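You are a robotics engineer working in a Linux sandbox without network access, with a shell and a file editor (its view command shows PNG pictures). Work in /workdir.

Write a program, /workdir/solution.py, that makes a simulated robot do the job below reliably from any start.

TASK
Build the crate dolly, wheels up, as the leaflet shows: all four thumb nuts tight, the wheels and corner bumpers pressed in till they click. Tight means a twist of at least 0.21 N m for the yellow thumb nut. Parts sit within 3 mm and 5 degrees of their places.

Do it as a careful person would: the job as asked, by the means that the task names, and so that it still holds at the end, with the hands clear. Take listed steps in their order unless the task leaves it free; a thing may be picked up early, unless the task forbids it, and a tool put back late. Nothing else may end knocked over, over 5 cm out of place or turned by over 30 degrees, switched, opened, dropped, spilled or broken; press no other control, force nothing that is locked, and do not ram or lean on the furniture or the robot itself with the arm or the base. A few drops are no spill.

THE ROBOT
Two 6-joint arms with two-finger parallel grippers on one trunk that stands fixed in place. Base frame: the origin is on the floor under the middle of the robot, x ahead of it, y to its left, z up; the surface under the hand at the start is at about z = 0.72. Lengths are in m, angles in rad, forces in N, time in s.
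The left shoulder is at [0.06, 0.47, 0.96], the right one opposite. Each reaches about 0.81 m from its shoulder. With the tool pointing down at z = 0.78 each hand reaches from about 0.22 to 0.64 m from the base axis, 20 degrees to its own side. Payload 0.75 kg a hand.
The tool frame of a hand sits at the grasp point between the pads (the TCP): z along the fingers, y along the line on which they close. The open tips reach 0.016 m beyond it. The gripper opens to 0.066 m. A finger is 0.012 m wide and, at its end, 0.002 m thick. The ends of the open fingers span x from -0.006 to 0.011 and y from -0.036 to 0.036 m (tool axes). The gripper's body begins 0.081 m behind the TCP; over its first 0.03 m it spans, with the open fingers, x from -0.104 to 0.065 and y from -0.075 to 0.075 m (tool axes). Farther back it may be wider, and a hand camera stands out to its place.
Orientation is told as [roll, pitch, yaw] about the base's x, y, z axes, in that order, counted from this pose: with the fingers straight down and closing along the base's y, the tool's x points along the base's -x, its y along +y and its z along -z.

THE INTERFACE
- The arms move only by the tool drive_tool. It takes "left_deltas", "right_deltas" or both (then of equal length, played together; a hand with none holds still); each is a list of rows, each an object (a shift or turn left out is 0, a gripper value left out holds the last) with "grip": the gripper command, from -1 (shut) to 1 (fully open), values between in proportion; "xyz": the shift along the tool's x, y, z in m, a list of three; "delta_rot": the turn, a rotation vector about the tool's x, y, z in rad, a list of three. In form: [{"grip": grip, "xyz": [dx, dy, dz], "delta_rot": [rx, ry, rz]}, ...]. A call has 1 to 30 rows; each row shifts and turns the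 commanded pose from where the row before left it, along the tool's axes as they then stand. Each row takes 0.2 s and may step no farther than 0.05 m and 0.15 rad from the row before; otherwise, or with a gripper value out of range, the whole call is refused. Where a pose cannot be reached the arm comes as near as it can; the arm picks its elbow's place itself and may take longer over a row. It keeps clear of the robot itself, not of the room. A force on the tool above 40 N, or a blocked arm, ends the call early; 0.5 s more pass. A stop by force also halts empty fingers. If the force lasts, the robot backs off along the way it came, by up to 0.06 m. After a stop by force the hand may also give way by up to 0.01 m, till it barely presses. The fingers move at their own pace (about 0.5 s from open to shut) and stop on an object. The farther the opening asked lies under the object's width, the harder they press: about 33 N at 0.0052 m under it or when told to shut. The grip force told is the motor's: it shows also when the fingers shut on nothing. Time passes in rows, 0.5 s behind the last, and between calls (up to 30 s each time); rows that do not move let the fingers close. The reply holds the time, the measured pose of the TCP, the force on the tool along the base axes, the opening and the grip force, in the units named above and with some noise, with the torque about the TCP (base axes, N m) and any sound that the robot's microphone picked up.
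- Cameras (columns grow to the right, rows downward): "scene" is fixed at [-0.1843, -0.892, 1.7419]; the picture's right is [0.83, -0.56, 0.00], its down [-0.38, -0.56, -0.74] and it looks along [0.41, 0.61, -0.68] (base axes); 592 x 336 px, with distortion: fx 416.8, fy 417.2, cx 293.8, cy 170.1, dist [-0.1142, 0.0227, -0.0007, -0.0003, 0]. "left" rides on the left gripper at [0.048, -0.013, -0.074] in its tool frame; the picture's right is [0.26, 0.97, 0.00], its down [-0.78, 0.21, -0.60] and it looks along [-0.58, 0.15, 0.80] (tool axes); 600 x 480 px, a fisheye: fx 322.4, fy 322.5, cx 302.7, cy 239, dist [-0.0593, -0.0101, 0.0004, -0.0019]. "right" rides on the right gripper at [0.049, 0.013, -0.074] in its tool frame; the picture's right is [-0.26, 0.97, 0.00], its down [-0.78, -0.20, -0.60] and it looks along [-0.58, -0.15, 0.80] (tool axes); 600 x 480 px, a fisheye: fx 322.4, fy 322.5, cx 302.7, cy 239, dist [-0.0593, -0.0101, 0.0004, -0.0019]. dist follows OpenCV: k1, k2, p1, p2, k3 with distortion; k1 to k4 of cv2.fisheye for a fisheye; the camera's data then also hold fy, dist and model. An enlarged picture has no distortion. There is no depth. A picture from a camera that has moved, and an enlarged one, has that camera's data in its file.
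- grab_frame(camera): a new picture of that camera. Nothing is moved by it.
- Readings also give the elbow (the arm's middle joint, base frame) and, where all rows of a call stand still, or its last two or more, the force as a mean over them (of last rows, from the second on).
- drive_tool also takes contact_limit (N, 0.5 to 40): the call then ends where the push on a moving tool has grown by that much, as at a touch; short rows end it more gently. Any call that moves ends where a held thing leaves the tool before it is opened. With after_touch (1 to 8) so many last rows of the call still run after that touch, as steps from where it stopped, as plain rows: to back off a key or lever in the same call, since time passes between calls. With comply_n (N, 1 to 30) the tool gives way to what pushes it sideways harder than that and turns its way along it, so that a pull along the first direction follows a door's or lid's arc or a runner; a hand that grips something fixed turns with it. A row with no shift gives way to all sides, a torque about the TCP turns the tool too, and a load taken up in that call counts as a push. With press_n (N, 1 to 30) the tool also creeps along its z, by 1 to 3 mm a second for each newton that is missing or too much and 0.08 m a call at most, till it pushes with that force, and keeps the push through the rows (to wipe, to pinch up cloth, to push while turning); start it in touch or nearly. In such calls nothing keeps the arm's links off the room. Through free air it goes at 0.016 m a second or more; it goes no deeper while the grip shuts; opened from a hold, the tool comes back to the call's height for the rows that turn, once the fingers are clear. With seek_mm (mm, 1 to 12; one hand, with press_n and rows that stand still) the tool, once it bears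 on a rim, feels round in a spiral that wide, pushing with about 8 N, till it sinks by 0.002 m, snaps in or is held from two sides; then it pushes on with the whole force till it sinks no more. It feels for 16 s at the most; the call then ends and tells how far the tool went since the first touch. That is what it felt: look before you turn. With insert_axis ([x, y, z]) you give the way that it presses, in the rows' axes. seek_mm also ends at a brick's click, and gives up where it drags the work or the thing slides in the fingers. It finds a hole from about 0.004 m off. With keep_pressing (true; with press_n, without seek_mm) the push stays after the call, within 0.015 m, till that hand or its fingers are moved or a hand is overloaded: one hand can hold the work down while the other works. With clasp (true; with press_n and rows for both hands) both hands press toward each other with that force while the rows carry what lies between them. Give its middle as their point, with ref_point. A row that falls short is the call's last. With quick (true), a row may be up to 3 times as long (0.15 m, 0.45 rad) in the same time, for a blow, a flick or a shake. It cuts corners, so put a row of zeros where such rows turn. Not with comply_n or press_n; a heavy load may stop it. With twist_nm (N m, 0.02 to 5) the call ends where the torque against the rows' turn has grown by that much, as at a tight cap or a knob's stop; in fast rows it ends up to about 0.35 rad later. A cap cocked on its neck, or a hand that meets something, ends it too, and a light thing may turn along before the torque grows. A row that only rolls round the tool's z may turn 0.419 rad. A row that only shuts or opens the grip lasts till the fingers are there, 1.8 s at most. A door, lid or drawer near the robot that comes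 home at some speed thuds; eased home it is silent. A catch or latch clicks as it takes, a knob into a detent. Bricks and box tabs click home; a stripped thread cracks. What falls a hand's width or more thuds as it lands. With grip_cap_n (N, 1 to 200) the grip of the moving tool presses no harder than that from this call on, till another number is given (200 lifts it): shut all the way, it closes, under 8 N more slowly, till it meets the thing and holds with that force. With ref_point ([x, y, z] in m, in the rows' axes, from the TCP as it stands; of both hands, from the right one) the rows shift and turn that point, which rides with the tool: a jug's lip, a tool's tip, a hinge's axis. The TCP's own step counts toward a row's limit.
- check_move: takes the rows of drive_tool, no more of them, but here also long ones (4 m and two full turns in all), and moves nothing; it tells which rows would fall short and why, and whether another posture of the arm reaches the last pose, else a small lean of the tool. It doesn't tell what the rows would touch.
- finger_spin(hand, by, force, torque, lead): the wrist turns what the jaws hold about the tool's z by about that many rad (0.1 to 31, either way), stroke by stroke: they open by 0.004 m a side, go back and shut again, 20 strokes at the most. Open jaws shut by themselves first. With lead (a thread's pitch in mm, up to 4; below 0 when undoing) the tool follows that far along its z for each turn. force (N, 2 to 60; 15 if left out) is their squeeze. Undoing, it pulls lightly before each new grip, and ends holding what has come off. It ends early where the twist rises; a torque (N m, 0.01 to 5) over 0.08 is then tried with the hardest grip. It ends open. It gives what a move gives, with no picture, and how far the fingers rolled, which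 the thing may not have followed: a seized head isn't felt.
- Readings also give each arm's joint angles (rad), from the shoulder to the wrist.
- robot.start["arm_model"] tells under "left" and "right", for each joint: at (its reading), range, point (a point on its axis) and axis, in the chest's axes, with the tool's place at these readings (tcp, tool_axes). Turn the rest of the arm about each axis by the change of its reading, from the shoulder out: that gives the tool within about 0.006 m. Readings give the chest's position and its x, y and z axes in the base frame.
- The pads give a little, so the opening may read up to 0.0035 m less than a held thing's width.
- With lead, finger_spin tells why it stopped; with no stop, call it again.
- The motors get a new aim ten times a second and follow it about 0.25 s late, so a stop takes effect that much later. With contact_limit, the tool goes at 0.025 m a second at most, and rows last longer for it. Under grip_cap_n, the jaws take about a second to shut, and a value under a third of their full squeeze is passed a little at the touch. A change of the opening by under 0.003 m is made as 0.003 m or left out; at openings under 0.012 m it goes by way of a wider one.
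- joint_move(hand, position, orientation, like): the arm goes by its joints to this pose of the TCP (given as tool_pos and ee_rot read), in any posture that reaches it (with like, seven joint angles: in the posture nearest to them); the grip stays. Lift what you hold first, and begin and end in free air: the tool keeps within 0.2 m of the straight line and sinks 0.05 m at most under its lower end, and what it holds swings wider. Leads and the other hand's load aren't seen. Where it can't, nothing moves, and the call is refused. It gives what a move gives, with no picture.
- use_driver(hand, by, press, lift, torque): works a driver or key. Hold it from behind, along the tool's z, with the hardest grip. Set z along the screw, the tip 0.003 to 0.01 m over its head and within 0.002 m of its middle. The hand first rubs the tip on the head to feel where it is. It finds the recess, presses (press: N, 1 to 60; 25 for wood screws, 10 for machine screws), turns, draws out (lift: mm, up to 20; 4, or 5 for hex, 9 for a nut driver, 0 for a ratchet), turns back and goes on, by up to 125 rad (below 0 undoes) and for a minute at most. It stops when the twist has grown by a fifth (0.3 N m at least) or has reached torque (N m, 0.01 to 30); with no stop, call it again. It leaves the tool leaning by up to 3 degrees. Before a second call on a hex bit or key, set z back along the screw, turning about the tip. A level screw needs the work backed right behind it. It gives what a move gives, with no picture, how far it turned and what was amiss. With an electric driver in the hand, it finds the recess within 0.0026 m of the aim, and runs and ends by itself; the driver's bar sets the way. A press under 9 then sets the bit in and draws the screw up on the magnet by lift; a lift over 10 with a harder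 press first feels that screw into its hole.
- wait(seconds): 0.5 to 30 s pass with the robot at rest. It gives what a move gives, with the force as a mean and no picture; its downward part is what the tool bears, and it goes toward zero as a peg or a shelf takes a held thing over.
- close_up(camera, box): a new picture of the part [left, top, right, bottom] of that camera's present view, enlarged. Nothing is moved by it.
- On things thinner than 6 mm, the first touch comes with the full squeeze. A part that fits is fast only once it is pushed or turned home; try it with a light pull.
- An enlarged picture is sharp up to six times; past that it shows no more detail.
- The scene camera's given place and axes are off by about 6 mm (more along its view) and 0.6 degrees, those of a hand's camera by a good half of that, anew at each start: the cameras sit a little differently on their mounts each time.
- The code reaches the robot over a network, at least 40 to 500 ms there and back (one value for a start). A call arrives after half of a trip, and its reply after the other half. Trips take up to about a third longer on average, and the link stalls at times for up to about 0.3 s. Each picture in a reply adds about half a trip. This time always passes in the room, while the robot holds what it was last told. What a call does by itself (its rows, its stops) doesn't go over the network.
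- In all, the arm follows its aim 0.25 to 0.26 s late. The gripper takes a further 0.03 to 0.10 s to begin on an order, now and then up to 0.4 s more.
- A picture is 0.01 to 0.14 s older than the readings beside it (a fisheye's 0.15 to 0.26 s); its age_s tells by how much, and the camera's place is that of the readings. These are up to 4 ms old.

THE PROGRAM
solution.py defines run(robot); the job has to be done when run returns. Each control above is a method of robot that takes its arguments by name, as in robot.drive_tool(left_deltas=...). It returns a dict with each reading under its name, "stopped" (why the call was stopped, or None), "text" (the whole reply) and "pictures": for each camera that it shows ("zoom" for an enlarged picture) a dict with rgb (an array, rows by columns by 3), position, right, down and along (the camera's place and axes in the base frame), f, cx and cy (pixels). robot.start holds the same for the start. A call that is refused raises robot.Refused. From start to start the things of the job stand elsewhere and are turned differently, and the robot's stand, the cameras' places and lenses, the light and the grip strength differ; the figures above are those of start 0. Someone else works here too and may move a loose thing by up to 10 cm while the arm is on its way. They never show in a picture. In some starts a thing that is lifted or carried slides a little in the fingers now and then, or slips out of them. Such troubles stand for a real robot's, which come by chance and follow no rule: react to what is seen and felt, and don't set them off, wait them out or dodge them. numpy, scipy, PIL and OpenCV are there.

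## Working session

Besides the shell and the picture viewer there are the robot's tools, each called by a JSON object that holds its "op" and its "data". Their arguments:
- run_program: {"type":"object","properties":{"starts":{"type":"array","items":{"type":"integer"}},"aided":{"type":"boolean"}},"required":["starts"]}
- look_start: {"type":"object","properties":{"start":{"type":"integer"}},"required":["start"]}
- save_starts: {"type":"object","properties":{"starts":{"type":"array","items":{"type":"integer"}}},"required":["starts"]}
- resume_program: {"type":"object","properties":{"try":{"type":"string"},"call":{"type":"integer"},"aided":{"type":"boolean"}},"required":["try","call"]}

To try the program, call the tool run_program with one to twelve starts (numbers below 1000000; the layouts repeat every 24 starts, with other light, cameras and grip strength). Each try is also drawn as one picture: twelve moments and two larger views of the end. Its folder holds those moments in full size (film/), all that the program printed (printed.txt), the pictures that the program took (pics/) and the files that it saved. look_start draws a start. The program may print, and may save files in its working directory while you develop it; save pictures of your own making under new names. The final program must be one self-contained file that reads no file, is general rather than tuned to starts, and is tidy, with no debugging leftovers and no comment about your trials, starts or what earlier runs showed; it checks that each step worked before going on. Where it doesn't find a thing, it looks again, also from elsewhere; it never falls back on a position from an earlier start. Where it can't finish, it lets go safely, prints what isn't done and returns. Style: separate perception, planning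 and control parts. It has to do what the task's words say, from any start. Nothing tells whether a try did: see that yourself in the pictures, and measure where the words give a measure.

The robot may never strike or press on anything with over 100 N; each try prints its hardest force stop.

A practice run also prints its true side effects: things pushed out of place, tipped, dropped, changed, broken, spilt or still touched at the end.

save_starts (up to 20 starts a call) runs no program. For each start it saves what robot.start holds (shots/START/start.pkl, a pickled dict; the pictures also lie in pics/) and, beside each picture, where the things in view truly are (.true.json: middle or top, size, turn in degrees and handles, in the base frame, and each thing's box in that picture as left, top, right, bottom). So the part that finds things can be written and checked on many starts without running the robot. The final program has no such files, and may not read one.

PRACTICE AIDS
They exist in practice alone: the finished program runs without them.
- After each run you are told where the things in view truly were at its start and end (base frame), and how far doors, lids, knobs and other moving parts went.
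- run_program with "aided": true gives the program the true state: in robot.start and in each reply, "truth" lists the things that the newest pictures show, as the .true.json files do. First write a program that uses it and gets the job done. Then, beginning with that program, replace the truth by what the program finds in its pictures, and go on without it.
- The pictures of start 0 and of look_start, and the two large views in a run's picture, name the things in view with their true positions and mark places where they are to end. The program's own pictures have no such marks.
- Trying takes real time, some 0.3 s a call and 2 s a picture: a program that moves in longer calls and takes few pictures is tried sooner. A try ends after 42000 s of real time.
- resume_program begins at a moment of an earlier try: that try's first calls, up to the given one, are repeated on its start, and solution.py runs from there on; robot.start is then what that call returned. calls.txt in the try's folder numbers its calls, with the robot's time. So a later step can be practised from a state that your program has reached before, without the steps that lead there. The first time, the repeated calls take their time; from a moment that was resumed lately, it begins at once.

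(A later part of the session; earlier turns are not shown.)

```bash
cd /workdir; wc -l src/p*.py; cat src/p9_work.py
```

```text
    80 src/p0_base.py
   182 src/p10_job.py
   138 src/p1_shape.py
   167 src/p1b_kit.py
    82 src/p2_kin.py
   292 src/p3_view.py
   120 src/p4_belief.py
   132 src/p4b_world.py
   221 src/p5_hand.py
   306 src/p6_sight.py
   166 src/p7_room.py
   410 src/p8_plan.py
   426 src/p9_work.py
  2722 total
from p6_sight import *
from p8_plan import *
# ======================================================================
# Control: the skills
# ======================================================================

class Mover:
    """Takes the hands through free air, one at a time while the other waits at its side."""

    def __init__(self, rig, world):
        self.rig, self.world = rig, world

    def parking(self, hand):
        return tool_pose(0, 0, (0.3, math.copysign(0.5, hand.chain.shoulder[1]), 0.94))

    def park(self, hand):
        if not hand.parked:
            self.go(hand, self.parking(hand))
            hand.parked = True

    def go(self, hand, goal):
        relief, hand.parked = Relief(self.world), False
        tools = route(hand, hand.tool, goal, relief)
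        if not tools:
            legs = route(hand, hand.tool, self.parking(hand), relief), route(hand, self.parking(hand), goal, relief)
            if not all(legs):
                raise Trouble("there is no free way for the hand")
            tools = legs[0] + legs[1]
        hand.trim *= 0.5
        hand.follow(tools, still=2)
        if np.linalg.norm(hand.miss(goal)[:3]) > 14 * MM:
            note("LARGE MISS", hand.miss(goal) * 1000)  #D
            hand.restart()
        note("go", hand.side, len(tools), goal[:3, 3] * 1000, "lean %.0f" % (angle_between(goal[:3, 2], -EZ) / DEG), "q", hand.q * 10, "miss", hand.miss(goal) * 1000)  #D

    def travel(self, hand, goal):
        for other in self.rig.hands.values():
            if other is not hand:
                self.park(other)
        self.go(hand, goal)

    def hover(self, hand, goal):
        """Travel to a pose from which the hand is to go down."""
        goal = within_reach(hand.chain, goal)
        self.travel(hand, goal)
        hand.settle(goal, within=3.5 * MM, turn_within=0.04, tries=3)

    def rise(self, hand, height):
        hand.move(within_reach(hand.chain, shifted(hand.tool, height * EZ)), step=0.008, free=False)


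class Skill:
    def __init__(self, rig, world, sight, mover):
        self.rig, self.world, self.sight, self.mover = rig, world, sight, mover

    def touched_deck(self, hard=False):
        """The deck lies loose: it may have slid a little, or rocked on the blocks."""
        self.rig.belief.loosen("deck", spreads(2, 0.4, 0.008, 0.012) if hard else spreads(0.7, 0.1, 0.002, 0.004))

    def verify(self, view, seat, rise):
        """The pose on the deck of the seat's part, which must show there at about this height."""
        frame, support = self.sight.refit(view, seat.part, spreads(1, 2, 0.015, 0.015),
                                          self.world.deck @ shifted(seat.local, rise * EZ))
        local = inverse(self.world.deck) @ frame
        note("  verify", seat.kind, seat.name, np.array(seat.misfit(local)) * 1000)  #D
        if support < Sight.GONE or not seat.holds(local):
            self.world.forget(seat.part)
            raise Trouble(f"the {seat.name} {seat.kind} is not on its seat")
        return local


class Carrying(Skill):
    """Picks a part up and puts it on a seat or down at a spot."""

    ENTRIES = {"brace": STUD_HEIGHT, "fork": STUD_HEIGHT - BRACE_THICKNESS, "wheel": 34 * MM, "bumper": PEG_HEIGHT,
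               "nut": STUD_HEIGHT - BRACE_THICKNESS - PLATE_THICKNESS}
    TAIL_HOLE = np.array([0, STUD - PIN, 0])

    def run(self, step):
        self.pick(step.hand, step.part, step.grip, step.turn)
        if step.seat:
            self.insert(step.hand, step.seat)
        else:
            self.put_down(step.hand, step.spot)

    def pick(self, hand, part, grip, turn):
        def goal(rise=0.0):
            return shifted(self.world.frame(part) @ PICK_TURNS[part.kind][turn] @ grip.tool, rise * EZ)

        def find(within):
            if not self.sight.locate(self.sight.look(hand), part, within):
                self.world.forget(part)
                raise Trouble(f"the {part.kind} is no longer there")
            if pose_costs(hand, goal()[None], grip.fingers, relief, slack=4 * MM)[0] == np.inf:
                raise Trouble(f"the {part.kind} lies otherwise than it seemed")

        relief, skewed = Relief(self.world, [part]), turn >= len(SYMMETRIES[part.kind])
        hand.grip(grip.opening + 8 * MM * skewed)
        self.mover.hover(hand, goal(HOVER))
        find(4)
        hand.move(goal(16 * MM), step=0.01)
        find(1.5)
        hand.settle(goal(12 * MM), within=1.2 * MM, weights=(1, 1, 0.4), tries=3)
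        hand.move(goal(), step=0.004)
        hand.settle(goal(), within=1 * MM, tries=2)
        note("  at grip", hand.miss(goal()) * 1000)  #D
        hand.grip(0)
        note("  gripped", hand.width * 1000, hand.squeeze)  #D
        if not -(7.5 if part.kind == "bumper" else 4) * MM < hand.width - grip.width < (6 if skewed else 1.5) * MM:
            self.let_go(hand, grip.opening)
            part.score *= 0.8
            raise Trouble(f"the fingers did not close on the {part.kind}")
        self.world.put(part, hand.tool @ inverse(grip.tool) if skewed else self.world.frame(part), hand.side)
        part.local[:3, 3] -= EY * carry(part.local, MIDDLES[part.kind] * (0, 0, 1))[1]
        hand.load, hand.held_width, part.width = part, min(hand.width, grip.width), grip.width
        self.mover.rise(hand, 30 * MM)

    def let_go(self, hand, opening):
        hand.release(opening)
        hand.load = None
        self.mover.rise(hand, 35 * MM)

    def turned_for(self, hand, carrier, local):
        """Of the poses of the load that look the same as this one, that which suits the hand best."""
        part = hand.load
        costs = grip_costs(hand, part.kind, self.world.carrier_frame(carrier) @ local, Relief(self.world),
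                           [Grip(inverse(part.local), part.width)], slack=4 * MM)[0]
        if costs.min() == np.inf:
            raise Trouble(f"the {part.kind} cannot be put there as it is held")
        return local @ SYMMETRIES[part.kind][costs.argmin()]

    def sight_load(self, hand, carrier, within):
        view = self.sight.look_at_deck(hand) if carrier == "deck" else self.sight.look(hand)
        hand.check_load()
        if not self.sight.locate_load(view, within) and not self.sight.locate_load(view, 3 * within):
            note("LOAD NOT SEEN")  #D

    def approach(self, hand, carrier, local, entry):
        """Bring the load to just above its place; gives the tool's pose for any height over that."""
        local = self.turned_for(hand, carrier, local)

        def goal(rise):
            return self.world.carrier_frame(carrier) @ shifted(local, rise * EZ) @ inverse(hand.load.local)

        self.mover.hover(hand, goal(HOVER))
        self.sight_load(hand, carrier, 3)
        if hand.chain.stretch(goal(entry)) > LONGEST + 5 * MM:
            raise Trouble(f"the {hand.load.kind} has slid too far in the hand")
        hand.move(goal(entry + 5 * MM), step=0.008)
        return goal

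    def insert(self, hand, seat):
        part, entry = hand.load, self.ENTRIES[seat.kind]
        rest = UNFASTENED[seat.kind] * (seat.kind == "nut")
        goal, clicks = self.approach(hand, "deck", seat.local, entry), self.rig.clicks
        for attempt in range(4):
            self.sight_load(hand, "deck", 1.5 if attempt else 0.8)
            if seat.kind == "fork":
                entered = self.hook_tail(hand, goal, seat, entry, (-1) ** attempt)
            else:
                entered = self.line_up(hand, goal(entry + 2.5 * MM), (0, 0, 0))
            sought = entered and self.lower(hand, goal, seat, entry - 6 * MM * (seat.kind == "fork"), rest)
            if entered:
                self.touched_deck(sought)
                self.sight_load(hand, "deck", 1.5)
                note("  down", np.array(seat.misfit(self.on_deck(part))) * 1000, hand.force)  #D
                if seat.holds(self.on_deck(part), slack=1.8):
                    break
            hand.move(goal(entry + 6 * MM), step=0.005, free=False)
            self.touched_deck(sought)
        else:
            raise Trouble(f"the {seat.name} {seat.kind} does not go on")
        self.world.seat(part, seat, rest)
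        seat.done |= self.rig.clicks > clicks
        self.let_go(hand, min(part.width + 13 * MM, FULL_WIDTH))
        self.touched_deck(sought)
        self.verify(self.sight.look_at_deck(hand), seat, rest)

    def on_deck(self, part):
        return inverse(self.world.deck) @ self.world.frame(part)

    def line_up(self, hand, tool, point):
        """Settle at this pose, minding this point of the load; tells whether it is near enough to go down."""
        point = carry(hand.load.local, point)
        hand.settle(tool, within=0.6 * MM, turn_within=0.01, weights=(1, 1, 0.3), tries=6, point=point)
        note("  lined up", hand.miss(tool, point) * 1000)  #D
        return np.linalg.norm(hand.miss(tool, point)[:2]) < 2 * MM

    def hook_tail(self, hand, goal, seat, entry, side):
        """Bring the hole in a fork's tail down over its stud; tells whether it went on.

        A tail that misses swings up between the pads and slides outwards as it does,
        so the hand aims a little short and sways the tail while it goes down.
        """
        def swayed(depth, sway):
            frame = self.world.deck @ seat.local
            twist = np.r_[0.4 * MM * frame[:3, 1], side * sway / (PIN - STUD) * frame[:3, 2]]
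            return twisted(goal(entry - depth), twist, frame[:3, 3])

        if not self.line_up(hand, swayed(-2 * MM, 0), self.TAIL_HOLE):
            return False
        depths = np.arange(-1, 7.1, 0.5)
        sways = np.interp(depths, (2, 3, 4.5, 6, 7), (0, 1.3, -1.3, 1.3, 0))
        hand.follow([swayed(depth * MM, sway * MM) for depth, sway in zip(depths, sways)], free=False)
        self.touched_deck()
        self.sight_load(hand, "deck", 1.6)
        hole = carry(inverse(seat.local) @ self.on_deck(hand.load), self.TAIL_HOLE) - self.TAIL_HOLE
        note("  hooked", hole * 1000, np.array(seat.misfit(self.on_deck(hand.load))) * 1000, hand.force)  #D
        return hole[2] < entry - 2.2 * MM and math.hypot(*hole[:2]) < 3 * MM

    def lower(self, hand, goal, seat, entry, rest):
        """Go down in stages, and feel for the hole where the load does not follow; tells whether that was needed."""
        def lag(rise):
            return self.on_deck(hand.load)[2, 3] - seat.local[2, 3] - rise

        sought = False
        for rise in np.linspace(entry, rest - 3 * MM, math.ceil((entry - rest) / (8 * MM)) + 1)[1:]:
            if lag(rise) > 0:
                hand.move(goal(rise), step=0.002, free=False)
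            note("  lower", rise * 1000, "lag", lag(rise) * 1000, hand.force)  #D
            if lag(max(rise, rest)) > 3.5 * MM:
                sought = True
                hand.seek(-self.world.deck[:3, 2])
                note("  SEEK", lag(rise) * 1000, (self.on_deck(hand.load) - seat.local)[:2, 3] * 1000, hand.force)  #D
                if lag(max(rise, rest)) > 3.5 * MM:
                    break
                dragged = (self.on_deck(hand.load) - seat.local)[:3, 3] * (1, 1, 0)
                self.rig.belief.frames["deck"] = self.world.deck @ pose(0.7 * dragged)
        return sought

    def put_down(self, hand, spot):
        part = hand.load
        goal = self.approach(hand, spot.carrier, spot.local, 5 * MM)
        hand.settle(goal(8 * MM), within=1.2 * MM, weights=(1, 1, 0.4), tries=3)
        hand.move(goal(-2 * MM), step=0.003, free=False)
        self.world.put(part, self.world.frame(part), spot.carrier)
        part.regrips += 1
        self.let_go(hand, min(part.width + 13 * MM, FULL_WIDTH))
        if not self.sight.locate(self.sight.look(hand), part, 3):
            self.world.forget(part)

    def abandon(self, hand):
        """Lower the load onto whatever is under it, and let go."""
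        part = hand.load
        gap = Relief(self.world).gaps(self.world.frame(part), PART_POINTS[part.kind], Relief.TIGHT)
        self.world.forget(part)
        try:
            hand.move(shifted(hand.tool, -gap * EZ), step=0.005, free=False)
        finally:
            self.let_go(hand, min(part.width + 13 * MM, FULL_WIDTH))


class Screwing(Skill):
    """Runs a nut down with the wrist, stroke by stroke, till the wrist feels it grow tight."""

    PITCH, OPENING, UNSURE = 1.25 * MM, 42 * MM, 2.2 * MM
    ROLL, LONG_STEP, SHORT_STEP = 2.7, 0.3, 0.08
    SEATED = 0.2
    TIGHT = {1: 0.48, 2: 0.41, 4: 0.36}

    def run(self, step):
        hand, seat = step.hand, step.seat
        hand.grip(self.OPENING)
        self.mover.hover(hand, self.tool(hand, seat, -self.ROLL, HOVER))
        self.measure(hand, seat)
        hand.move(self.tool(hand, seat, -self.ROLL, 14 * MM), step=0.01)
        height, stalls = self.measure(hand, seat), 0
        hand.settle(self.tool(hand, seat, -self.ROLL, 12 * MM), within=1.5 * MM, weights=(1, 1, 0.4), tries=3)
        hand.move(self.tool(hand, seat, -self.ROLL), step=0.004)
        while stalls < 3 and not self.stroke(hand, seat, height):
            hand.settle(self.tool(hand, seat, self.ROLL), within=2.5 * MM, turn_within=0.2, tries=2)
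            hand.follow(self.turning(hand, seat, self.ROLL, -self.ROLL), quick=True)
            before, height = height, self.measure(hand, seat)
            stalls += before - height < 0.25 * self.PITCH
        self.mover.rise(hand, 35 * MM)
        seat.leeway += 0.5 * MM
        if stalls == 3 or self.measure(hand, seat) > 1.8 * MM + seat.leeway:
            seat.part.twists = []
            raise Trouble(f"the {seat.name} nut does not run home")
        seat.done = True

    def measure(self, hand, seat):
        """How far the nut still is above its seat."""
        local = self.verify(self.sight.look_at_deck(hand), seat, seat.misfit(seat.part.local)[1])
        seat.part.local = shifted(seat.local, max(0, seat.misfit(local)[1]) * EZ)
        return seat.misfit(local)[1]

    def tool(self, hand, seat, roll, rise=0.0):
        """The tool round the nut, with the last joint at this angle."""
        frame = self.world.deck @ shifted(seat.part.local, rise * EZ)
        return frame @ spinning_pose((hand.chain.solve(frame @ spinning_pose(0))[5] - roll) / DEG)

    def turning(self, hand, seat, start, end, sink=0.0):
        shares = np.linspace(0, 1, math.ceil(abs(end - start) / 0.4) + 1)[1:]
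        return [self.tool(hand, seat, start + share * (end - start), -sink * share) for share in shares]

    def stroke(self, hand, seat, height):
        """Grip the nut and turn it, at one go as far as it is sure to run free; tells whether it is tight."""
        roll = np.clip((height - self.UNSURE) / self.PITCH * 2 * math.pi - self.ROLL, -self.ROLL, self.ROLL)
        hand.settle(self.tool(hand, seat, -self.ROLL), within=0.9 * MM, turn_within=0.015, tries=3)
        hand.grip(0)
        note("  on nut", hand.width * 1000, hand.miss(self.tool(hand, seat, -self.ROLL)) * 1000)  #D
        try:
            if roll > -self.ROLL:
                hand.follow(self.turning(hand, seat, -self.ROLL, roll, 1 * MM), free=False, force=-2 * EZ, quick=True)
                note("  free", roll, hand.miss(self.tool(hand, seat, roll)) * 1000, hand.force, -hand.torque[2] * -1)  #D
            return self.tighten(hand, seat, roll)
        finally:
            hand.release(self.OPENING)
            self.touched_deck(hard=roll < self.ROLL)

    def tighten(self, hand, seat, roll):
        """Turn by feel to the end of the stroke, bearing down so that the deck stays; tells whether it is tight."""
        twists, deck, turned = seat.part.twists, self.world.deck, 0.0
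        step = self.SHORT_STEP
        while roll < self.ROLL:
            roll = min(roll + step, self.ROLL)
            hand.follow([self.tool(hand, seat, roll, -1 * MM)], free=False, force=-(10 + 8 * ramp(turned, 0.01, 0.05)) * EZ)
            twists.append(-hand.torque @ hand.tool[:3, 2])
            note("  turn %.2f lag %.0f twist %.2f" % (roll, (hand.goal - hand.q)[5] * 1000, twists[-1]), hand.force, hand.width * 1000, hand.miss(self.tool(hand, seat, roll))[:3] * 1000)  #D
            if twists[-1] > self.SEATED:
                self.touched_deck()
                self.rig.belief.loosen_about("deck", self.world.frame(seat.part)[:3, 3], 0.3 * step)
                self.sight.look_at_deck(hand)
                turned = -twist_between(deck, self.world.deck)[5]
                note("  turned", turned * 1000)  #D
            if self.is_tight(twists, turned):
                return True
            step = self.SHORT_STEP if max(twists[-2:]) > self.SEATED else self.LONG_STEP
        return False

    def is_tight(self, twists, turned):
        """By the hardest twists felt, or by the deck's going round with the nut."""
        return (any(np.greater(twists, twist).sum() >= count for count, twist in self.TIGHT.items())
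                or turned > 0.06 and max(twists) > 0.39 - 0.7 * turned)


class Pressing(Skill):
    """Presses a wheel or a bumper home with the fingertips till it clicks."""

    FORCES = (10, 17, 23, 28, 32, 36)
    MOST = 33

    def run(self, step):
        hand, seat = step.hand, step.seat

        def goal(rise):
            return self.world.deck @ pose(seat.local[:3, 3] + rise * EZ) @ step.tool

        hand.grip(PRESS_OPENINGS[seat.kind])
        self.mover.hover(hand, goal(20 * MM))
        self.verify(self.sight.look_at_deck(hand), seat, 0.0)
        hand.settle(goal(5 * MM), within=1 * MM, weights=(1, 1, 0.4), tries=4)
        hand.move(goal(0), step=0.003, free=False)
        clicks = self.rig.clicks
        for force in self.FORCES:
            hand.follow([goal(0)], free=False, force=-force * self.world.deck[:3, 2], point=(TIP_MIDDLE, 0, TIP))
            note("  press", force, hand.force, hand.torque, "miss", hand.miss(goal(0), (TIP_MIDDLE, 0, TIP)) * 1000, self.rig.clicks - clicks)  #D
            if self.rig.clicks > clicks or hand.force[2] > self.MOST:
                break
        seat.done = self.rig.clicks > clicks
        hand.move(goal(0), step=0.01, free=False)
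        self.touched_deck(hard=True)
        self.mover.rise(hand, 25 * MM)
        if not seat.done:
            raise Trouble(f"the {seat.name} {seat.kind} has not clicked")


class Shifting(Skill):
    """Moves the deck with both hands by its near pegs, with that edge raised over the blocks."""

    TILT, PEG_WIDTH, OPENING = 0.11, 11.4 * MM, 30 * MM

    def run(self, step):
        world, hands = self.world, list(self.rig.hands.values())
        for hand in hands:
            self.mover.park(hand)
        for hand in hands:
            self.reach(hand, peg_hold(hand, step.pitch))
        self.rig.drive({hand: [] for hand in hands}, 0, 0)
        note("  pegs", [hand.width * 1000 for hand in hands])  #D
        holds = {hand: inverse(world.deck) @ hand.tool for hand in hands}
        start = self.station(holds)
        try:
            if any(abs(hand.width - self.PEG_WIDTH) > 3 * MM for hand in hands):
                raise Trouble("the fingers did not close on the pegs")
            self.lead(holds, lifted_deck(start, self.TILT), 0.004)
            self.lead(holds, lifted_deck(step.station, self.TILT), 0.006)
            self.lead(holds, lifted_deck(2 * np.array(step.station) - self.station(holds), self.TILT), 0.002)
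        finally:
            self.set_down(holds)

    def reach(self, hand, hold):
        def goal(rise):
            return self.world.deck @ shifted(hold, rise * EZ)

        hand.grip(self.OPENING)
        self.mover.go(hand, within_reach(hand.chain, goal(HOVER)))
        self.sight.look_at_deck(hand)
        hand.move(goal(16 * MM), step=0.008)
        self.sight.look_at_deck(hand)
        hand.settle(goal(14 * MM), within=1.2 * MM, tries=3)
        hand.move(goal(0), step=0.004)
        hand.settle(goal(0), within=1 * MM, tries=2)

    def station(self, holds):
        """Where the deck is on the mat, by the hands that hold it."""
        return np.mean([(inverse(self.world.mat) @ hand.tool @ inverse(hold))[:2, 3] for hand, hold in holds.items()], axis=0)

    def lead(self, holds, local, step):
        frames = line(self.world.deck, self.world.mat @ local, step, 0.012)
        self.rig.belief.frames["deck"] = frames[-1]
        self.rig.drive({hand: hand.aims([frame @ hold for frame in frames]) for hand, hold in holds.items()})
        note("  lead", self.station(holds) * 1000, [(hand.miss(frames[-1] @ hold) * 1000, hand.force) for hand, hold in holds.items()])  #D

    def set_down(self, holds):
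        station = self.station(holds)
        resting = resting_deck(station)
        self.lead(holds, twisted(resting, np.r_[0, 0, -1 * MM, 0, 0, 0]), 0.004)
        self.rig.drive({hand: [hand.relaxed()] for hand in holds}, 1, self.OPENING)
        self.rig.belief.place("deck", self.world.mat @ resting, spreads(3, 1, 0.012, 0.01))
        for hand in holds:
            self.mover.rise(hand, 50 * MM)
        for hand in holds:
            self.sight.look_at_deck(hand)
        note("  deck at", twist_between(resting, inverse(self.world.mat) @ self.world.deck) * 1000, "from", station * 1000)  #D
```

```bash
cd /workdir; cat src/p10_job.py
```

```text
from p9_work import *
from devlog import checkpoint  #D
from contextlib import suppress
# ======================================================================
# The job
# ======================================================================

class Scout(Skill):
    """Looks over the table from above."""

    PLACES = [(0.02, 0.12), (None, 0.10), (None, 0.30), (None, 0.50), (0.04, 0.50), (0.02, 0.30), (0.17, 0.30), (0.18, 0.50)]

    def points(self, side):
        """Points to look at on one side: over the mat, beside it, and along the table's front."""
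        x, y = self.world.mat[:2, 3]
        sign = 1 if side == "left" else -1
        return [np.array([TABLE_LOW[0] + 0.1 if ahead is None else x + ahead, y + sign * aside, MAT_TOP])
                for ahead, aside in self.PLACES]

    def view(self, point, kinds=KINDS[1:], thorough=False, away=0.24, swing=0.0):
        for hand in sorted(self.rig.hands.values(), key=lambda hand: -hand.chain.shoulder[1] * (point[1] - self.world.mat[1, 3])):
            tool = viewpoint(hand, point, away, swing)
            if tool is not None:
                hand.grip(FULL_WIDTH)
                self.mover.travel(hand, tool)
                view = self.sight.look(hand)
                self.sight.scan(view, kinds, thorough)
                return view

    def survey(self):
        for side in ("right", "left"):
            for point in self.points(side):
                with suppress(Trouble):
                    self.view(point)

    def search(self, kind, attempt):
        """Look for missing parts, first where one was seen last, and each time from another side."""
        points = self.points("left") + self.points("right") + [self.world.deck[:3, 3] + (x, y, 0) for x in (-0.06, 0.06) for y in (-0.1, 0.1)]
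        last = self.world.last_seen.get(kind)
        if last is not None:
            last = np.r_[last[:2], MAT_TOP]
            points = [last] + sorted(points, key=lambda point: distance(point, last))
        missing = self.world.missing(kind)
        for point in points:
            self.view(point, [kind], True, (0.22, 0.19, 0.26)[attempt % 3], (0.0, 0.9, -0.9)[attempt % 3])
            if self.world.missing(kind) < missing:
                return True
        return False

    def find_deck(self):
        views = [View(self.rig.robot.grab_frame(camera="scene")["pictures"]["scene"])]
        for side, hand in self.rig.hands.items():
            self.mover.travel(hand, viewpoint(hand, self.points(side)[0], 0.32))
            views.append(self.sight.take(hand))
        deck = find_deck(views)[1]
        station = (inverse(self.world.mat) @ deck)[:2, 3]
        resting = self.world.mat @ resting_deck(station)
        yaw = turn_vector(deck @ inverse(resting))[2]
        self.rig.belief.place("deck", twisted(resting, np.r_[0, 0, 0, 0, 0, yaw]), spreads(12, 1.5, 0.015, 0.04))
        self.world.deck_found = True
        self.sight.look_at_deck(hand)


class Job:
    MOST_STEPS, MOST_TROUBLES = 130, 40

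    def __init__(self, robot):
        self.rig = Rig(robot)
        self.world = World(self.rig.belief)
        self.sight = Sight(self.rig, self.world)
        self.mover = Mover(self.rig, self.world)
        self.planner = Planner(self.rig.hands, self.world)
        self.scout, self.carrying, self.screwing, self.pressing, self.shifting = (
            skill(self.rig, self.world, self.sight, self.mover) for skill in (Scout, Carrying, Screwing, Pressing, Shifting))
        self.searches = Counter()
        self.troubles = self.unloadings = 0

    def begin(self):
        self.sight.place_deck_and_mat(self.rig.robot.start["pictures"])
        for hand in self.rig.hands.values():
            hand.restart()
        self.scout.survey()

    def build(self):
        for _ in range(self.MOST_STEPS):
            if not self.world.stages() or self.troubles >= self.MOST_TROUBLES:
                return
            checkpoint(self)  #D
            step = None
            try:
                if self.tidy_up() or self.find_missing():
                    continue
                step, self.unloadings = self.planner.next_step(self.world.stages()), 0
                note("STEP", describe(step))  #D
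                if step:
                    self.skill_for(step).run(step)
                    self.planner.slack *= not getattr(step, "seat", None)
                elif not self.reconsider():
                    return
            except (Trouble, np.linalg.LinAlgError) as trouble:
                note("TROUBLE", trouble)  #D
                self.troubles += 1
                if step:
                    self.planner.blame(step)

    def skill_for(self, step):
        if isinstance(step, Fasten):
            return self.screwing if step.seat.kind == "nut" else self.pressing
        return self.carrying if isinstance(step, Carry) else self.shifting

    def reconsider(self):
        """With no step in sight: look anew at the parts that are needed, and allow grips with less room."""
        self.planner.slack += 1 * MM
        self.planner.failures.clear()
        for part in self.world.loose():
            part.regrips, part.score = 0, 0.8 * part.score
        for part in self.world.loose(self.world.stages()[0][0].kind):
            self.scout.view(np.r_[self.world.frame(part)[:2, 3], MAT_TOP], [part.kind], True, 0.2)
        return self.planner.slack < 3.5 * MM

    def tidy_up(self):
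        """Deal with what a failed step has left: a lost load, a lost deck, a load that is still held."""
        for hand in self.rig.hands.values():
            if hand.load and not hand.holds_load():
                self.world.forget(hand.load)
                hand.load = None
                return True
        if not self.world.deck_found:
            self.scout.find_deck()
            return True
        for hand in self.rig.hands.values():
            if hand.load:
                self.unload(hand)
                return True
        return False

    def unload(self, hand):
        """Put the load down at a free spot; failing that twice, just where it is."""
        self.unloadings += 1
        step = self.planner.spot_for_load(hand) if self.unloadings < 3 else None
        if step:
            self.carrying.put_down(hand, step.spot)
        else:
            self.carrying.abandon(hand)

    def find_missing(self):
        """Look for parts that are not accounted for; for those of later steps only once."""
        needed = self.world.stages()[0][0].kind
        for kind in KINDS:
            if self.world.missing(kind) > 0 and self.searches[kind] < (4 if kind == needed else 1):
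                note("SEARCH", kind, self.searches[kind])  #D
                self.searches[kind] += 1
                if self.scout.search(kind, self.searches[kind] - 1):
                    self.searches[kind] = 0
                return True
        return False

    def finish(self):
        """Let go of what is still held, take the hands clear, and tell what is left to do."""
        for hand in self.rig.hands.values():
            with suppress(Trouble):
                if hand.load:
                    self.carrying.abandon(hand)
                self.mover.park(hand)
        undone = [f"{seat.name} {seat.kind}" for seat in self.world.seats if not seat.done]
        print("Not done: " + ", ".join(undone) if undone else "The dolly is built.")


def describe(step):  #D
    if isinstance(step, Carry):  #D
        return "carry %s %s %s grip %d cost %.1f to %s" % (step.hand.side, step.part.kind, step.part.local[:3, 3] * 1000, GRIPS[step.part.kind].index(step.grip), step.cost, step.seat.name if step.seat else (step.spot.carrier, step.spot.local[:3, 3] * 1000))  #D
    return "fasten %s %s %s cost %.1f" % (step.hand.side, step.seat.kind, step.seat.name, step.cost) if isinstance(step, Fasten) else str(step)  #D


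def run(robot):
    cv2.setNumThreads(1)
    job = Job(robot)
    try:
        job.begin()
        job.build()
    finally:
        job.finish()
```

```bash
cd /workdir; cat src/p8_plan.py
```

```text
from p7_room import *
from p5_hand import *
from collections import Counter, namedtuple
# ======================================================================
# Planning: poses and ways for the hands
# ======================================================================

HOVER = 45 * MM
LONGEST = 0.597


def strain(chain, tools, slack=0.0):
    """How awkward each pose is for the arm; endless where the arm cannot take it."""
    q, stretch = chain.solve(tools), chain.stretch(tools)
    lean = np.arccos(np.clip(-tools[..., 2, 2], -1, 1))
    cost = ((lean / (30 * DEG)) ** 2 + 0.5 * q[..., 3] ** 2 + 1.5 * ramp(stretch, 0.575, LONGEST)
            + ramp(stretch, 0.26, 0.18) + ramp(np.abs(q[..., 5]), 2.2, 2.9)
            + ramp(q[..., 4], 0.6, 0.3) + ramp(q[..., 4], 1.9, 2.1))
    possible = (chain.allows(q, 0.06 - 12 * slack) & (np.abs(q[..., 3]) < 1.7 + 25 * slack) & (lean < 66 * DEG + 25 * slack)
                & (np.maximum(stretch, np.linalg.norm(chain.wrist(tools) + HOVER * EZ, axis=-1) - 3 * MM) < LONGEST + slack))
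    return np.where(possible, cost, np.inf)


def pose_costs(hand, tools, fingers, relief, slack=0.0):
    """The cost of coming straight down to each of these poses; the slack eases the limits once the hand is on its way."""
    costs = np.where(np.abs(tools[..., 2, 1]) < 0.25 + 20 * slack, strain(hand.chain, tools, slack), np.inf)
    left = np.isfinite(costs)
    gaps = relief.gaps(tools[left], BODY_POINTS[hand.side], Relief.WIDE)
    costs[left] += np.where(gaps < 9 * MM - 1.5 * slack, np.inf, 2 * ramp(gaps, 22 * MM, 9 * MM))
    left = np.isfinite(costs)
    costs[left] += relief.crowding(tools[left], fingers, 0.5 * MM - slack)
    return costs


def grip_costs(hand, kind, frame, relief, grips=None, slack=0.0, turns=SYMMETRIES):
    """For a part at this pose: the cost of each grip (rows) in each turn about the part (columns)."""
    grips = grips or GRIPS[kind]
    tools = frame @ turns[kind] @ np.array([grip.tool for grip in grips])[:, None]
    costs = np.empty(tools.shape[:2])
    for width in {grip.width for grip in grips}:
        rows = [k for k, grip in enumerate(grips) if grip.width == width]
        costs[rows] = pose_costs(hand, tools[rows], grips[rows[0]].fingers, relief, slack)
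    return costs + [[grip.cost] for grip in grips]


def within_reach(chain, tool):
    """The pose, drawn towards the shoulder if it is too far out."""
    return shifted(tool, -unit(chain.wrist(tool)) * max(0, chain.stretch(tool) - LONGEST - 3 * MM))


def route(hand, start, goal, relief, margin=14 * MM):
    """Poses that take the hand and its load from start to goal, no higher than they must be; or None."""
    chain = hand.chain
    first, last = chain.solve(start), chain.solve(goal)
    count = math.ceil(max(np.abs(last - first).max() / 0.11, np.linalg.norm(goal[:3, 3] - start[:3, 3]) / 0.03, 1))
    shares = np.linspace(0, 1, count + 1)
    points = [finger_points(hand.width), BODY_POINTS[hand.side]]
    if hand.load:
        points.append(carry(hand.load.local, PART_POINTS[hand.load.kind]))
    points = np.vstack(points)
    for bow in (0, 0.06, 0.12, -0.06):
        tools = np.array([chain.forward(first + share * (last - first)) for share in shares])
        tools[:, :3, 3] = np.linspace(start[:3, 3], goal[:3, 3], count + 1)
        tools[:, 0, 3] -= bow * np.sin(math.pi * shares)
        lacks = np.maximum(margin - relief.gaps(tools, points, Relief.WIDE), 0)
        rises = [lacks[max(0, k - 2):k + 3].max() for k in range(count + 1)]
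        tools = [within_reach(chain, shifted(tool, rise * EZ)) for tool, rise in zip(tools, rises)]
        tools = [*line(start, tools[0], 0.02)[:-1], *tools, *line(tools[-1], goal, 0.015)]
        q = chain.solve(np.array(tools))
        if max(rises) < 0.16 and chain.allows(q, -0.05).all() and np.abs(np.diff(q, axis=0)).max() < 0.5:
            return tools


def viewpoint(hand, point, distance=0.24, swing=0.0):
    """A pose from which the hand's camera has the point in plain view; or None."""
    away = point - hand.chain.shoulder
    for pitch in range(0, 41, 10):
        tool = tool_pose((0.5 * math.atan2(away[1], away[0]) + swing) / DEG, pitch)
        tool[:3, 3] = point - tool[:3, :3] @ (distance * about_y(-20 * DEG)[:, 2] + hand.mount[:3, 3])
        if hand.chain.stretch(tool) < 0.59 and hand.chain.allows(hand.chain.solve(tool), 0.1):
            return tool


# ======================================================================
# Planning: where the deck stands while the hands work on it
# ======================================================================

BLOCK_EDGE = BLOCK_X + BLOCK_HALF[0]
HOME = tuple(DECK_HOME[:2, 3])
NEAR_STATION = 12 * MM
STATIONS = [(x * MM, y * MM) for x in (40, 18, -50, -72, -94, -135) for y in range(-55, 56, 11)]


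def lifted_deck(station, tilt):
    """On the mat: the deck's pose with its near edge raised."""
    return pose((station[0] + DECK_HALF[0], station[1], 0), about_y(tilt)) @ pose((-DECK_HALF[0], 0, DECK_THICKNESS))


def resting_deck(station):
    """On the mat: the deck lies flat, or with its near part on the braces' blocks, or wholly on them."""
    if station[0] < BLOCK_EDGE:
        return pose((*station, BLOCK_HEIGHT + SLAB))
    rise = (BLOCK_HEIGHT + SLAB - DECK_THICKNESS) * (station[0] - DECK_HALF[0] < BLOCK_EDGE)
    return lifted_deck(station, rise / (station[0] + DECK_HALF[0] - BLOCK_EDGE))


def clearances(points, start, end, extent):
    """How far the deck stays from these points of the mat, at each moment of its way between two stations."""
    offsets = points[:, None, :2] - np.linspace(start, end, 12)
    return np.maximum(extent[0] - offsets, offsets - extent[1]).max(-1).min(0)


def peg_hold(hand, pitch):
    """On the deck: the tool round the near peg on its side."""
    return tool_pose(0, pitch, (-PEG_X, math.copysign(PEG_Y, hand.chain.shoulder[1]), 2 * MM))


def clear_of_trunk(hand, tool):
    x, _, z = carry(tool, BODY_POINTS[hand.side]).T
    return np.maximum(x - TRUNK_FRONT, z - TRUNK_TOP).min() > 6 * MM


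def unease(hands, seat, mat, station):
    """How hard the work on a seat is with the deck at this station."""
    if seat.is_handle:
        return 0.0 if distance(station, HOME) < NEAR_STATION else np.inf
    deck = mat @ resting_deck(station)
    tools = deck @ seat.local @ PLAIN_GRIPS[seat.kind]
    cost = min(strain(hand.chain, tools).min() + 1.5 * (seat.local[1, 3] * hand.chain.shoulder[1] < 0)
               for hand in hands.values())
    if seat.kind == "nut":
        tools = deck @ seat.local @ SPINNING_POSES
        cost = 0.5 * min(cost, 1.5) + min(strain(hand.chain, tools).min() for hand in hands.values())
    overhang = BLOCK_EDGE - station[0] - seat.local[0, 3]
    if seat.kind == "wheel":
        return 0.7 * cost + 0.3 * (overhang > 0.01) if overhang < 0.055 else np.inf
    return cost + 0.4 * (overhang > 0.055)


# ======================================================================
# Planning: the next step of the job
# ======================================================================

Carry = namedtuple("Carry", "cost hand part grip turn seat spot")
Fasten = namedtuple("Fasten", "cost hand seat tool")
Shift = namedtuple("Shift", "station pitch")
Spot = namedtuple("Spot", "carrier local plain", defaults=[False])

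PRESS_OPENINGS = {"wheel": 22 * MM, "bumper": 0.0}


def spinning_pose(yaw):
    """From the nut's underside: the pads round the nut, and the middle of the wrist on its axis."""
    return tool_pose(yaw, -math.asin(TIP_MIDDLE / (Chain.HAND + TIP)) / DEG, (0, 0, 5.5 * MM))


def pressing_poses(kind):
    """From the part's origin, in the deck's axes: the fingertips' lowest corners on its top."""
    top = BUMPER_HEIGHT if kind == "bumper" else math.sqrt(WHEEL_RADIUS ** 2 - (PRESS_OPENINGS[kind] / 2) ** 2)
    yaws = range(0, 360, 10) if kind == "bumper" else [base + yaw for base in (0, 180) for yaw in range(-30, 31, 10)]
    tools = [(tool_pose(yaw, pitch, (0, 0, top)), pitch) for yaw in yaws for pitch in range(-24, 49, 6)]
    return np.array([shifted(tool, -4.9 * MM * np.sign(pitch) * tool[:3, 0]) for tool, pitch in tools])


def make_spots(kind):
    """Places where a part may be put down for a while; the plain ones lie in a grid on the mat."""
    if kind == "brace":
        return ([Spot("deck", pose(millimetres((-12, y, 4)))) for y in (-90, -65, -40, 0, 40, 65, 90)]
                + [Spot("deck", pose(millimetres((-116, 0, 0))))]
                + [Spot("mat", pose(millimetres((0, y, 0)), about_z(math.pi / 2))) for y in (-385, -245, 245, 385)])
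    spots = [Spot("mat", pose((x * MM, y * MM, AXLE_REACH * (kind == "wheel")), about_z(yaw * DEG)), True)
             for x in range(-140, 141, 40) for y in range(-385, 386, 55)
             for yaw in range(0, 360, 45 if kind == "fork" else 360)]
    if kind == "wheel":
        spots += [Spot("mat", pose((*middle, WHEEL_RADIUS), about_z(math.pi / 2) @ Z_TO_X)) for middle in CHOCKS]
        return spots + [Spot("deck", pose((-14 * MM, y * MM, WHEEL_RADIUS), Z_TO_X)) for y in (-60, -20, 20, 60)]
    if kind == "fork":
        return spots + [Spot("deck", pose(millimetres((-14, y, 4)), about_z(yaw)))
                        for y in (-100, -50, 0, 50, 100) for yaw in (0, math.pi)]
    return spots + [Spot("deck", pose(millimetres((-109, y, 0)))) for y in (-75, -25, 25, 75)]


SPOTS = {kind: make_spots(kind) for kind in KINDS}
SPINNING_POSES = np.array([spinning_pose(yaw) for yaw in range(0, 360, 30)])
PRESSING_POSES = {kind: pressing_poses(kind) for kind in PRESS_OPENINGS}


def cheapest(steps):
    return min((step for step in steps if step and step.cost < np.inf), key=lambda step: step.cost, default=None)


class Planner:
    """Chooses each step anew from the state of the world; what has failed before costs more."""

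    EXTRA_CARRY, SKEWED, EASY, HOPELESS = 3.5, 5.0, 1.8, 16.0
    MOST_REGRIPS = 4

    def __init__(self, hands, world):
        self.hands, self.world = hands, world
        self.failures = Counter()
        self.target, self.slack = None, 0.0

    def blame(self, step):
        if isinstance(step, Carry):
            row = GRIPS[step.part.kind].index(step.grip)
            self.failures.update([(step.part, row), (step.part, row, step.turn), (step.seat, row)])
        elif isinstance(step, Fasten):
            self.failures[step.seat, step.hand] += 1
        else:
            self.failures[step.station,] += 1
            self.target = None

    @property
    def station(self):
        return tuple((inverse(self.world.mat) @ self.world.deck)[:2, 3])

    def pick_costs(self, hand, part, relief):
        costs = grip_costs(hand, part.kind, self.world.frame(part), relief, slack=self.slack, turns=PICK_TURNS)
        costs[:, len(SYMMETRIES[part.kind]):] += self.SKEWED
        for key, count in self.failures.items():
            if key[0] is part:
                costs[key[1:]] += count
        return costs

    def seat_costs(self, hand, seat, relief):
        costs = grip_costs(hand, seat.kind, self.world.deck @ seat.local, relief, slack=self.slack).min(1)
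        return costs + [self.failures[seat, row] for row in range(len(costs))] + (seat.local[0, 3] < 0) * (3 if seat.kind == "wheel" else 1)

    def carry(self, hand, part, picks, puts, seat=None, spot=None):
        totals = picks.min(1) + puts
        best = totals.argmin()
        return Carry(totals[best] + 2 * ramp(part.score, 0.7, 0.4), hand, part, GRIPS[part.kind][best],
                     picks[best].argmin(), seat, spot)

    def free_spots(self, kind, relief, way):
        """The spots with room for such a part, off this way of the deck."""
        def cost(spot):
            points = carry(spot.local, PART_POINTS[kind])[:, :2]
            if spot.carrier == "deck":
                return max(0, (np.abs(points) - DECK_HALF).max()) / (30 * MM)
            fits = (np.abs(points) < MAT_HALF - 4 * MM).all() and clearances(points, *way, extent).min() > 25 * MM
            return 1.0 * (spot.plain and kind == "wheel") if fits else np.inf

        extent, points = self.extent(), PART_POINTS[kind]
        spots = [spot for spot in SPOTS[kind] if cost(spot) < np.inf]
        frames = np.array([self.world.carrier_frame(spot.carrier) @ spot.local for spot in spots]).reshape(-1, 4, 4)
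        costs = relief.crowding(frames, points, (-3 if kind == "wheel" else -0.7) * MM) + [*map(cost, spots)]
        costs += 4 * (relief.gaps(frames, points, Relief.WIDE) < -5 * MM) * [spot.carrier == "mat" for spot in spots]
        return [(spot, frame, cost) for spot, frame, cost in zip(spots, frames, costs) if cost < np.inf]

    def put_down(self, part, relief, onward, way):
        """The best carry to a free spot, counting what comes after."""
        spots, steps, known = self.free_spots(part.kind, relief, way), [], {}
        for hand in self.hands.values():
            picks = self.pick_costs(hand, part, relief)
            if picks.min() == np.inf:
                continue
            for k in self.promising(hand, spots, 48 if part.kind == "fork" else 12):
                spot, frame, crowding = spots[k]
                if k not in known:
                    known[k] = {h: grip_costs(h, part.kind, frame, relief).min(1) for h in self.hands.values()}
                steps.append(self.carry(hand, part, picks, known[k][hand] + crowding + onward(known[k]), spot=spot))
        return cheapest(steps)

    def promising(self, hand, spots, count):
        """The special spots, and of the plain ones some in easy reach of this hand and some between the hands."""
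        places = np.array([frame[:2, 3] for _, frame, _ in spots]).reshape(-1, 2)
        crowding = 0.1 * np.array([cost for _, _, cost in spots])
        reaches = {h: np.linalg.norm(places - h.chain.shoulder[:2], axis=1) for h in self.hands.values()}
        return {*(k for k, (spot, _, _) in enumerate(spots) if not spot.plain),
                *np.argsort(np.abs(reaches[hand] - 0.42) + crowding)[:count],
                *np.argsort(np.max(list(reaches.values()), axis=0) + crowding)[:count // 2]}

    def spot_for_load(self, hand):
        """The nearest spot at which the hand can put down what it holds, as it holds it; or None."""
        relief, part = Relief(self.world), hand.load
        grips = [Grip(inverse(part.local), hand.width)]
        steps = [Carry(grip_costs(hand, part.kind, frame, relief, grips).min() + crowding
                       + 5 * distance(frame[:3, 3], hand.tool[:3, 3]), hand, part, grips[0], 0, None, spot)
                 for spot, frame, crowding in self.free_spots(part.kind, relief, (self.station,) * 2)]
        return cheapest(steps)

    def put_away(self, part, way):
        def onward(costs):
            return 0.5 * min(cost.min() for cost in costs.values()) if part.kind != "brace" else 0

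        return self.put_down(part, Relief(self.world, [part]), onward, way)

    def robbery(self, part, seat):
        """The cost of taking a part across the deck from a side that needs it."""
        side = np.sign(part.local[1, 3])
        needed = sum(other.kind == part.kind and not other.part and other.local[1, 3] * side > 0
                     for other in self.world.seats)
        spare = sum(other.local[1, 3] * side > 0 for other in self.world.loose(part.kind)) - needed
        return 1.5 * self.EXTRA_CARRY * (part.carrier == "mat" and seat.local[1, 3] * side < 0 and spare < 1)

    def bring(self, parts, seats):
        """The best carry of one of these parts towards one of these seats: straight there, or by way of a new grip."""
        options = []
        for part in parts:
            relief = Relief(self.world, [part])
            puts = {hand: {seat: self.seat_costs(hand, seat, relief) for seat in seats} for hand in self.hands.values()}
            steps = []
            for hand in self.hands.values():
                picks = self.pick_costs(hand, part, relief)
                steps += [self.carry(hand, part, picks, costs + self.robbery(part, seat), seat)
                          for seat, costs in puts[hand].items()]
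            onward = {hand: np.min([costs + self.robbery(part, seat) for seat, costs in puts[hand].items()], axis=0)
                      for hand in puts}
            options.append((part, relief, onward, cheapest(steps)))
        direct = cheapest(option[3] for option in options)
        if direct and direct.cost < 2 * self.EXTRA_CARRY:
            return direct
        return cheapest([direct] + [self.put_down(
            part, relief, lambda costs: self.EXTRA_CARRY + min((costs[h] + puts[h]).min() for h in puts),
            (self.station,) * 2) for part, relief, puts, _ in options if part.regrips < self.MOST_REGRIPS])

    def fasten(self, seat):
        relief, steps = Relief(self.world, [seat.part]), []
        frame = self.world.deck @ pose(seat.local[:3, 3])
        for hand in self.hands.values():
            if seat.kind == "nut":
                tools = SPINNING_POSES
                costs = strain(hand.chain, frame @ tools)
            else:
                tools = PRESSING_POSES[seat.kind]
                costs = pose_costs(hand, frame @ tools, finger_points(PRESS_OPENINGS[seat.kind]), relief)
                for k in np.flatnonzero(np.isfinite(costs)):
                    costs[k] += (hand.chain.jacobian(hand.chain.solve(frame @ tools[k]))[2, 3] / 0.015) ** 2
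            steps.append(Fasten(costs.min() + self.failures[seat, hand], hand, seat, tools[costs.argmin()]))
        return cheapest(steps)

    def blocks(self, part, seat):
        """Whether a loose part lies on a seat or close to it."""
        points = carry(self.world.deck @ seat.local, PART_POINTS[seat.kind])
        return part.carrier == "deck" and self.world.body(part).distance(points).min() < 4 * MM

    def work(self, seats):
        """The best step on these seats with the deck where it is; what lies in their way goes first."""
        empty = [seat for seat in seats if not seat.part]
        for part in self.world.loose():
            if any(self.blocks(part, seat) for seat in seats) and part.regrips < self.MOST_REGRIPS:
                step = empty and part.kind == empty[0].kind and self.bring([part], empty)
                step = step or self.put_away(part, (self.station,) * 2)
                if step and step.cost < self.HOPELESS:
                    return step
        step = cheapest(self.fasten(seat) for seat in seats if seat.part)
        return step or (self.bring(self.world.loose(empty[0].kind), empty) if empty else None)

    def extent(self):
        """The corners of the deck with the loose parts that ride on it."""
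        points = np.vstack([-DECK_HALF, DECK_HALF, *(carry(part.local, PART_POINTS[part.kind])[:, :2]
                                                     for part in self.world.loose() if part.carrier == "deck")])
        return points.min(0), points.max(0)

    def in_the_way(self, station):
        """The parts on the mat that the deck would come close to, and closer than it is."""
        extent = self.extent()
        gaps = {part: clearances(carry(part.local, PART_POINTS[part.kind]), self.station, station, extent)
                for part in self.world.loose() if part.carrier == "mat"}
        return [part for part, gap in gaps.items() if gap.min() < min(14 * MM, gap[0] - 1 * MM)]

    def peg_pitch(self, station):
        """A pitch with which the hands can hold the near pegs here and at the station; or None."""
        decks = self.world.deck, self.world.mat @ resting_deck(station)
        for pitch in (8, 0, -8, -15, -22):
            tools = [(hand, deck @ peg_hold(hand, pitch)) for hand in self.hands.values() for deck in decks]
            if all(clear_of_trunk(hand, tool) and strain(hand.chain, tool, 2 * MM) < np.inf for hand, tool in tools):
                return pitch

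    def worth(self, station, stages):
        """How much of the job can be done in its order at this station, less what it takes to get there."""
        worth = -2.0 * len(self.in_the_way(station)) - 6 * np.abs(np.subtract(station, HOME)).sum()
        for seats in stages:
            costs = np.array([unease(self.hands, seat, self.world.mat, station) for seat in seats])
            worth += np.maximum(3 - costs, 0).sum()
            if costs.max() > self.EASY:
                break
        return worth

    def shift(self, station):
        """The next step that takes the deck to this station."""
        self.target = station
        parts = self.in_the_way(station)
        if not parts:
            return Shift(station, self.peg_pitch(station))
        if all(part.regrips < self.MOST_REGRIPS for part in parts):
            return cheapest(self.put_away(part, (self.station, station)) for part in parts)

    def next_step(self, stages):
        """The next step towards the open seats, given stage by stage; or None if there is none."""
        if self.target and distance(self.target, self.station) > NEAR_STATION and self.peg_pitch(self.target) is not None:
            step = self.shift(self.target)
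            if step:
                return step
        self.target = None
        costs = {seat: unease(self.hands, seat, self.world.mat, self.station) for seat in stages[0]}
        step = self.work([seat for seat in stages[0] if costs[seat] < self.EASY])
        if step:
            return step
        stations = [station for station in STATIONS if self.failures[station,] < 2
                    and distance(station, self.station) > NEAR_STATION and self.peg_pitch(station) is not None
                    and any(unease(self.hands, seat, self.world.mat, station) < min(self.EASY - 0.2, cost - 0.4)
                            for seat, cost in costs.items())]
        for station in sorted(stations, key=lambda station: -self.worth(station, stages))[:4]:
            step = self.shift(station)
            if step:
                return step
        self.target = None
        return self.work([seat for seat in stages[0] if costs[seat] < np.inf])
```

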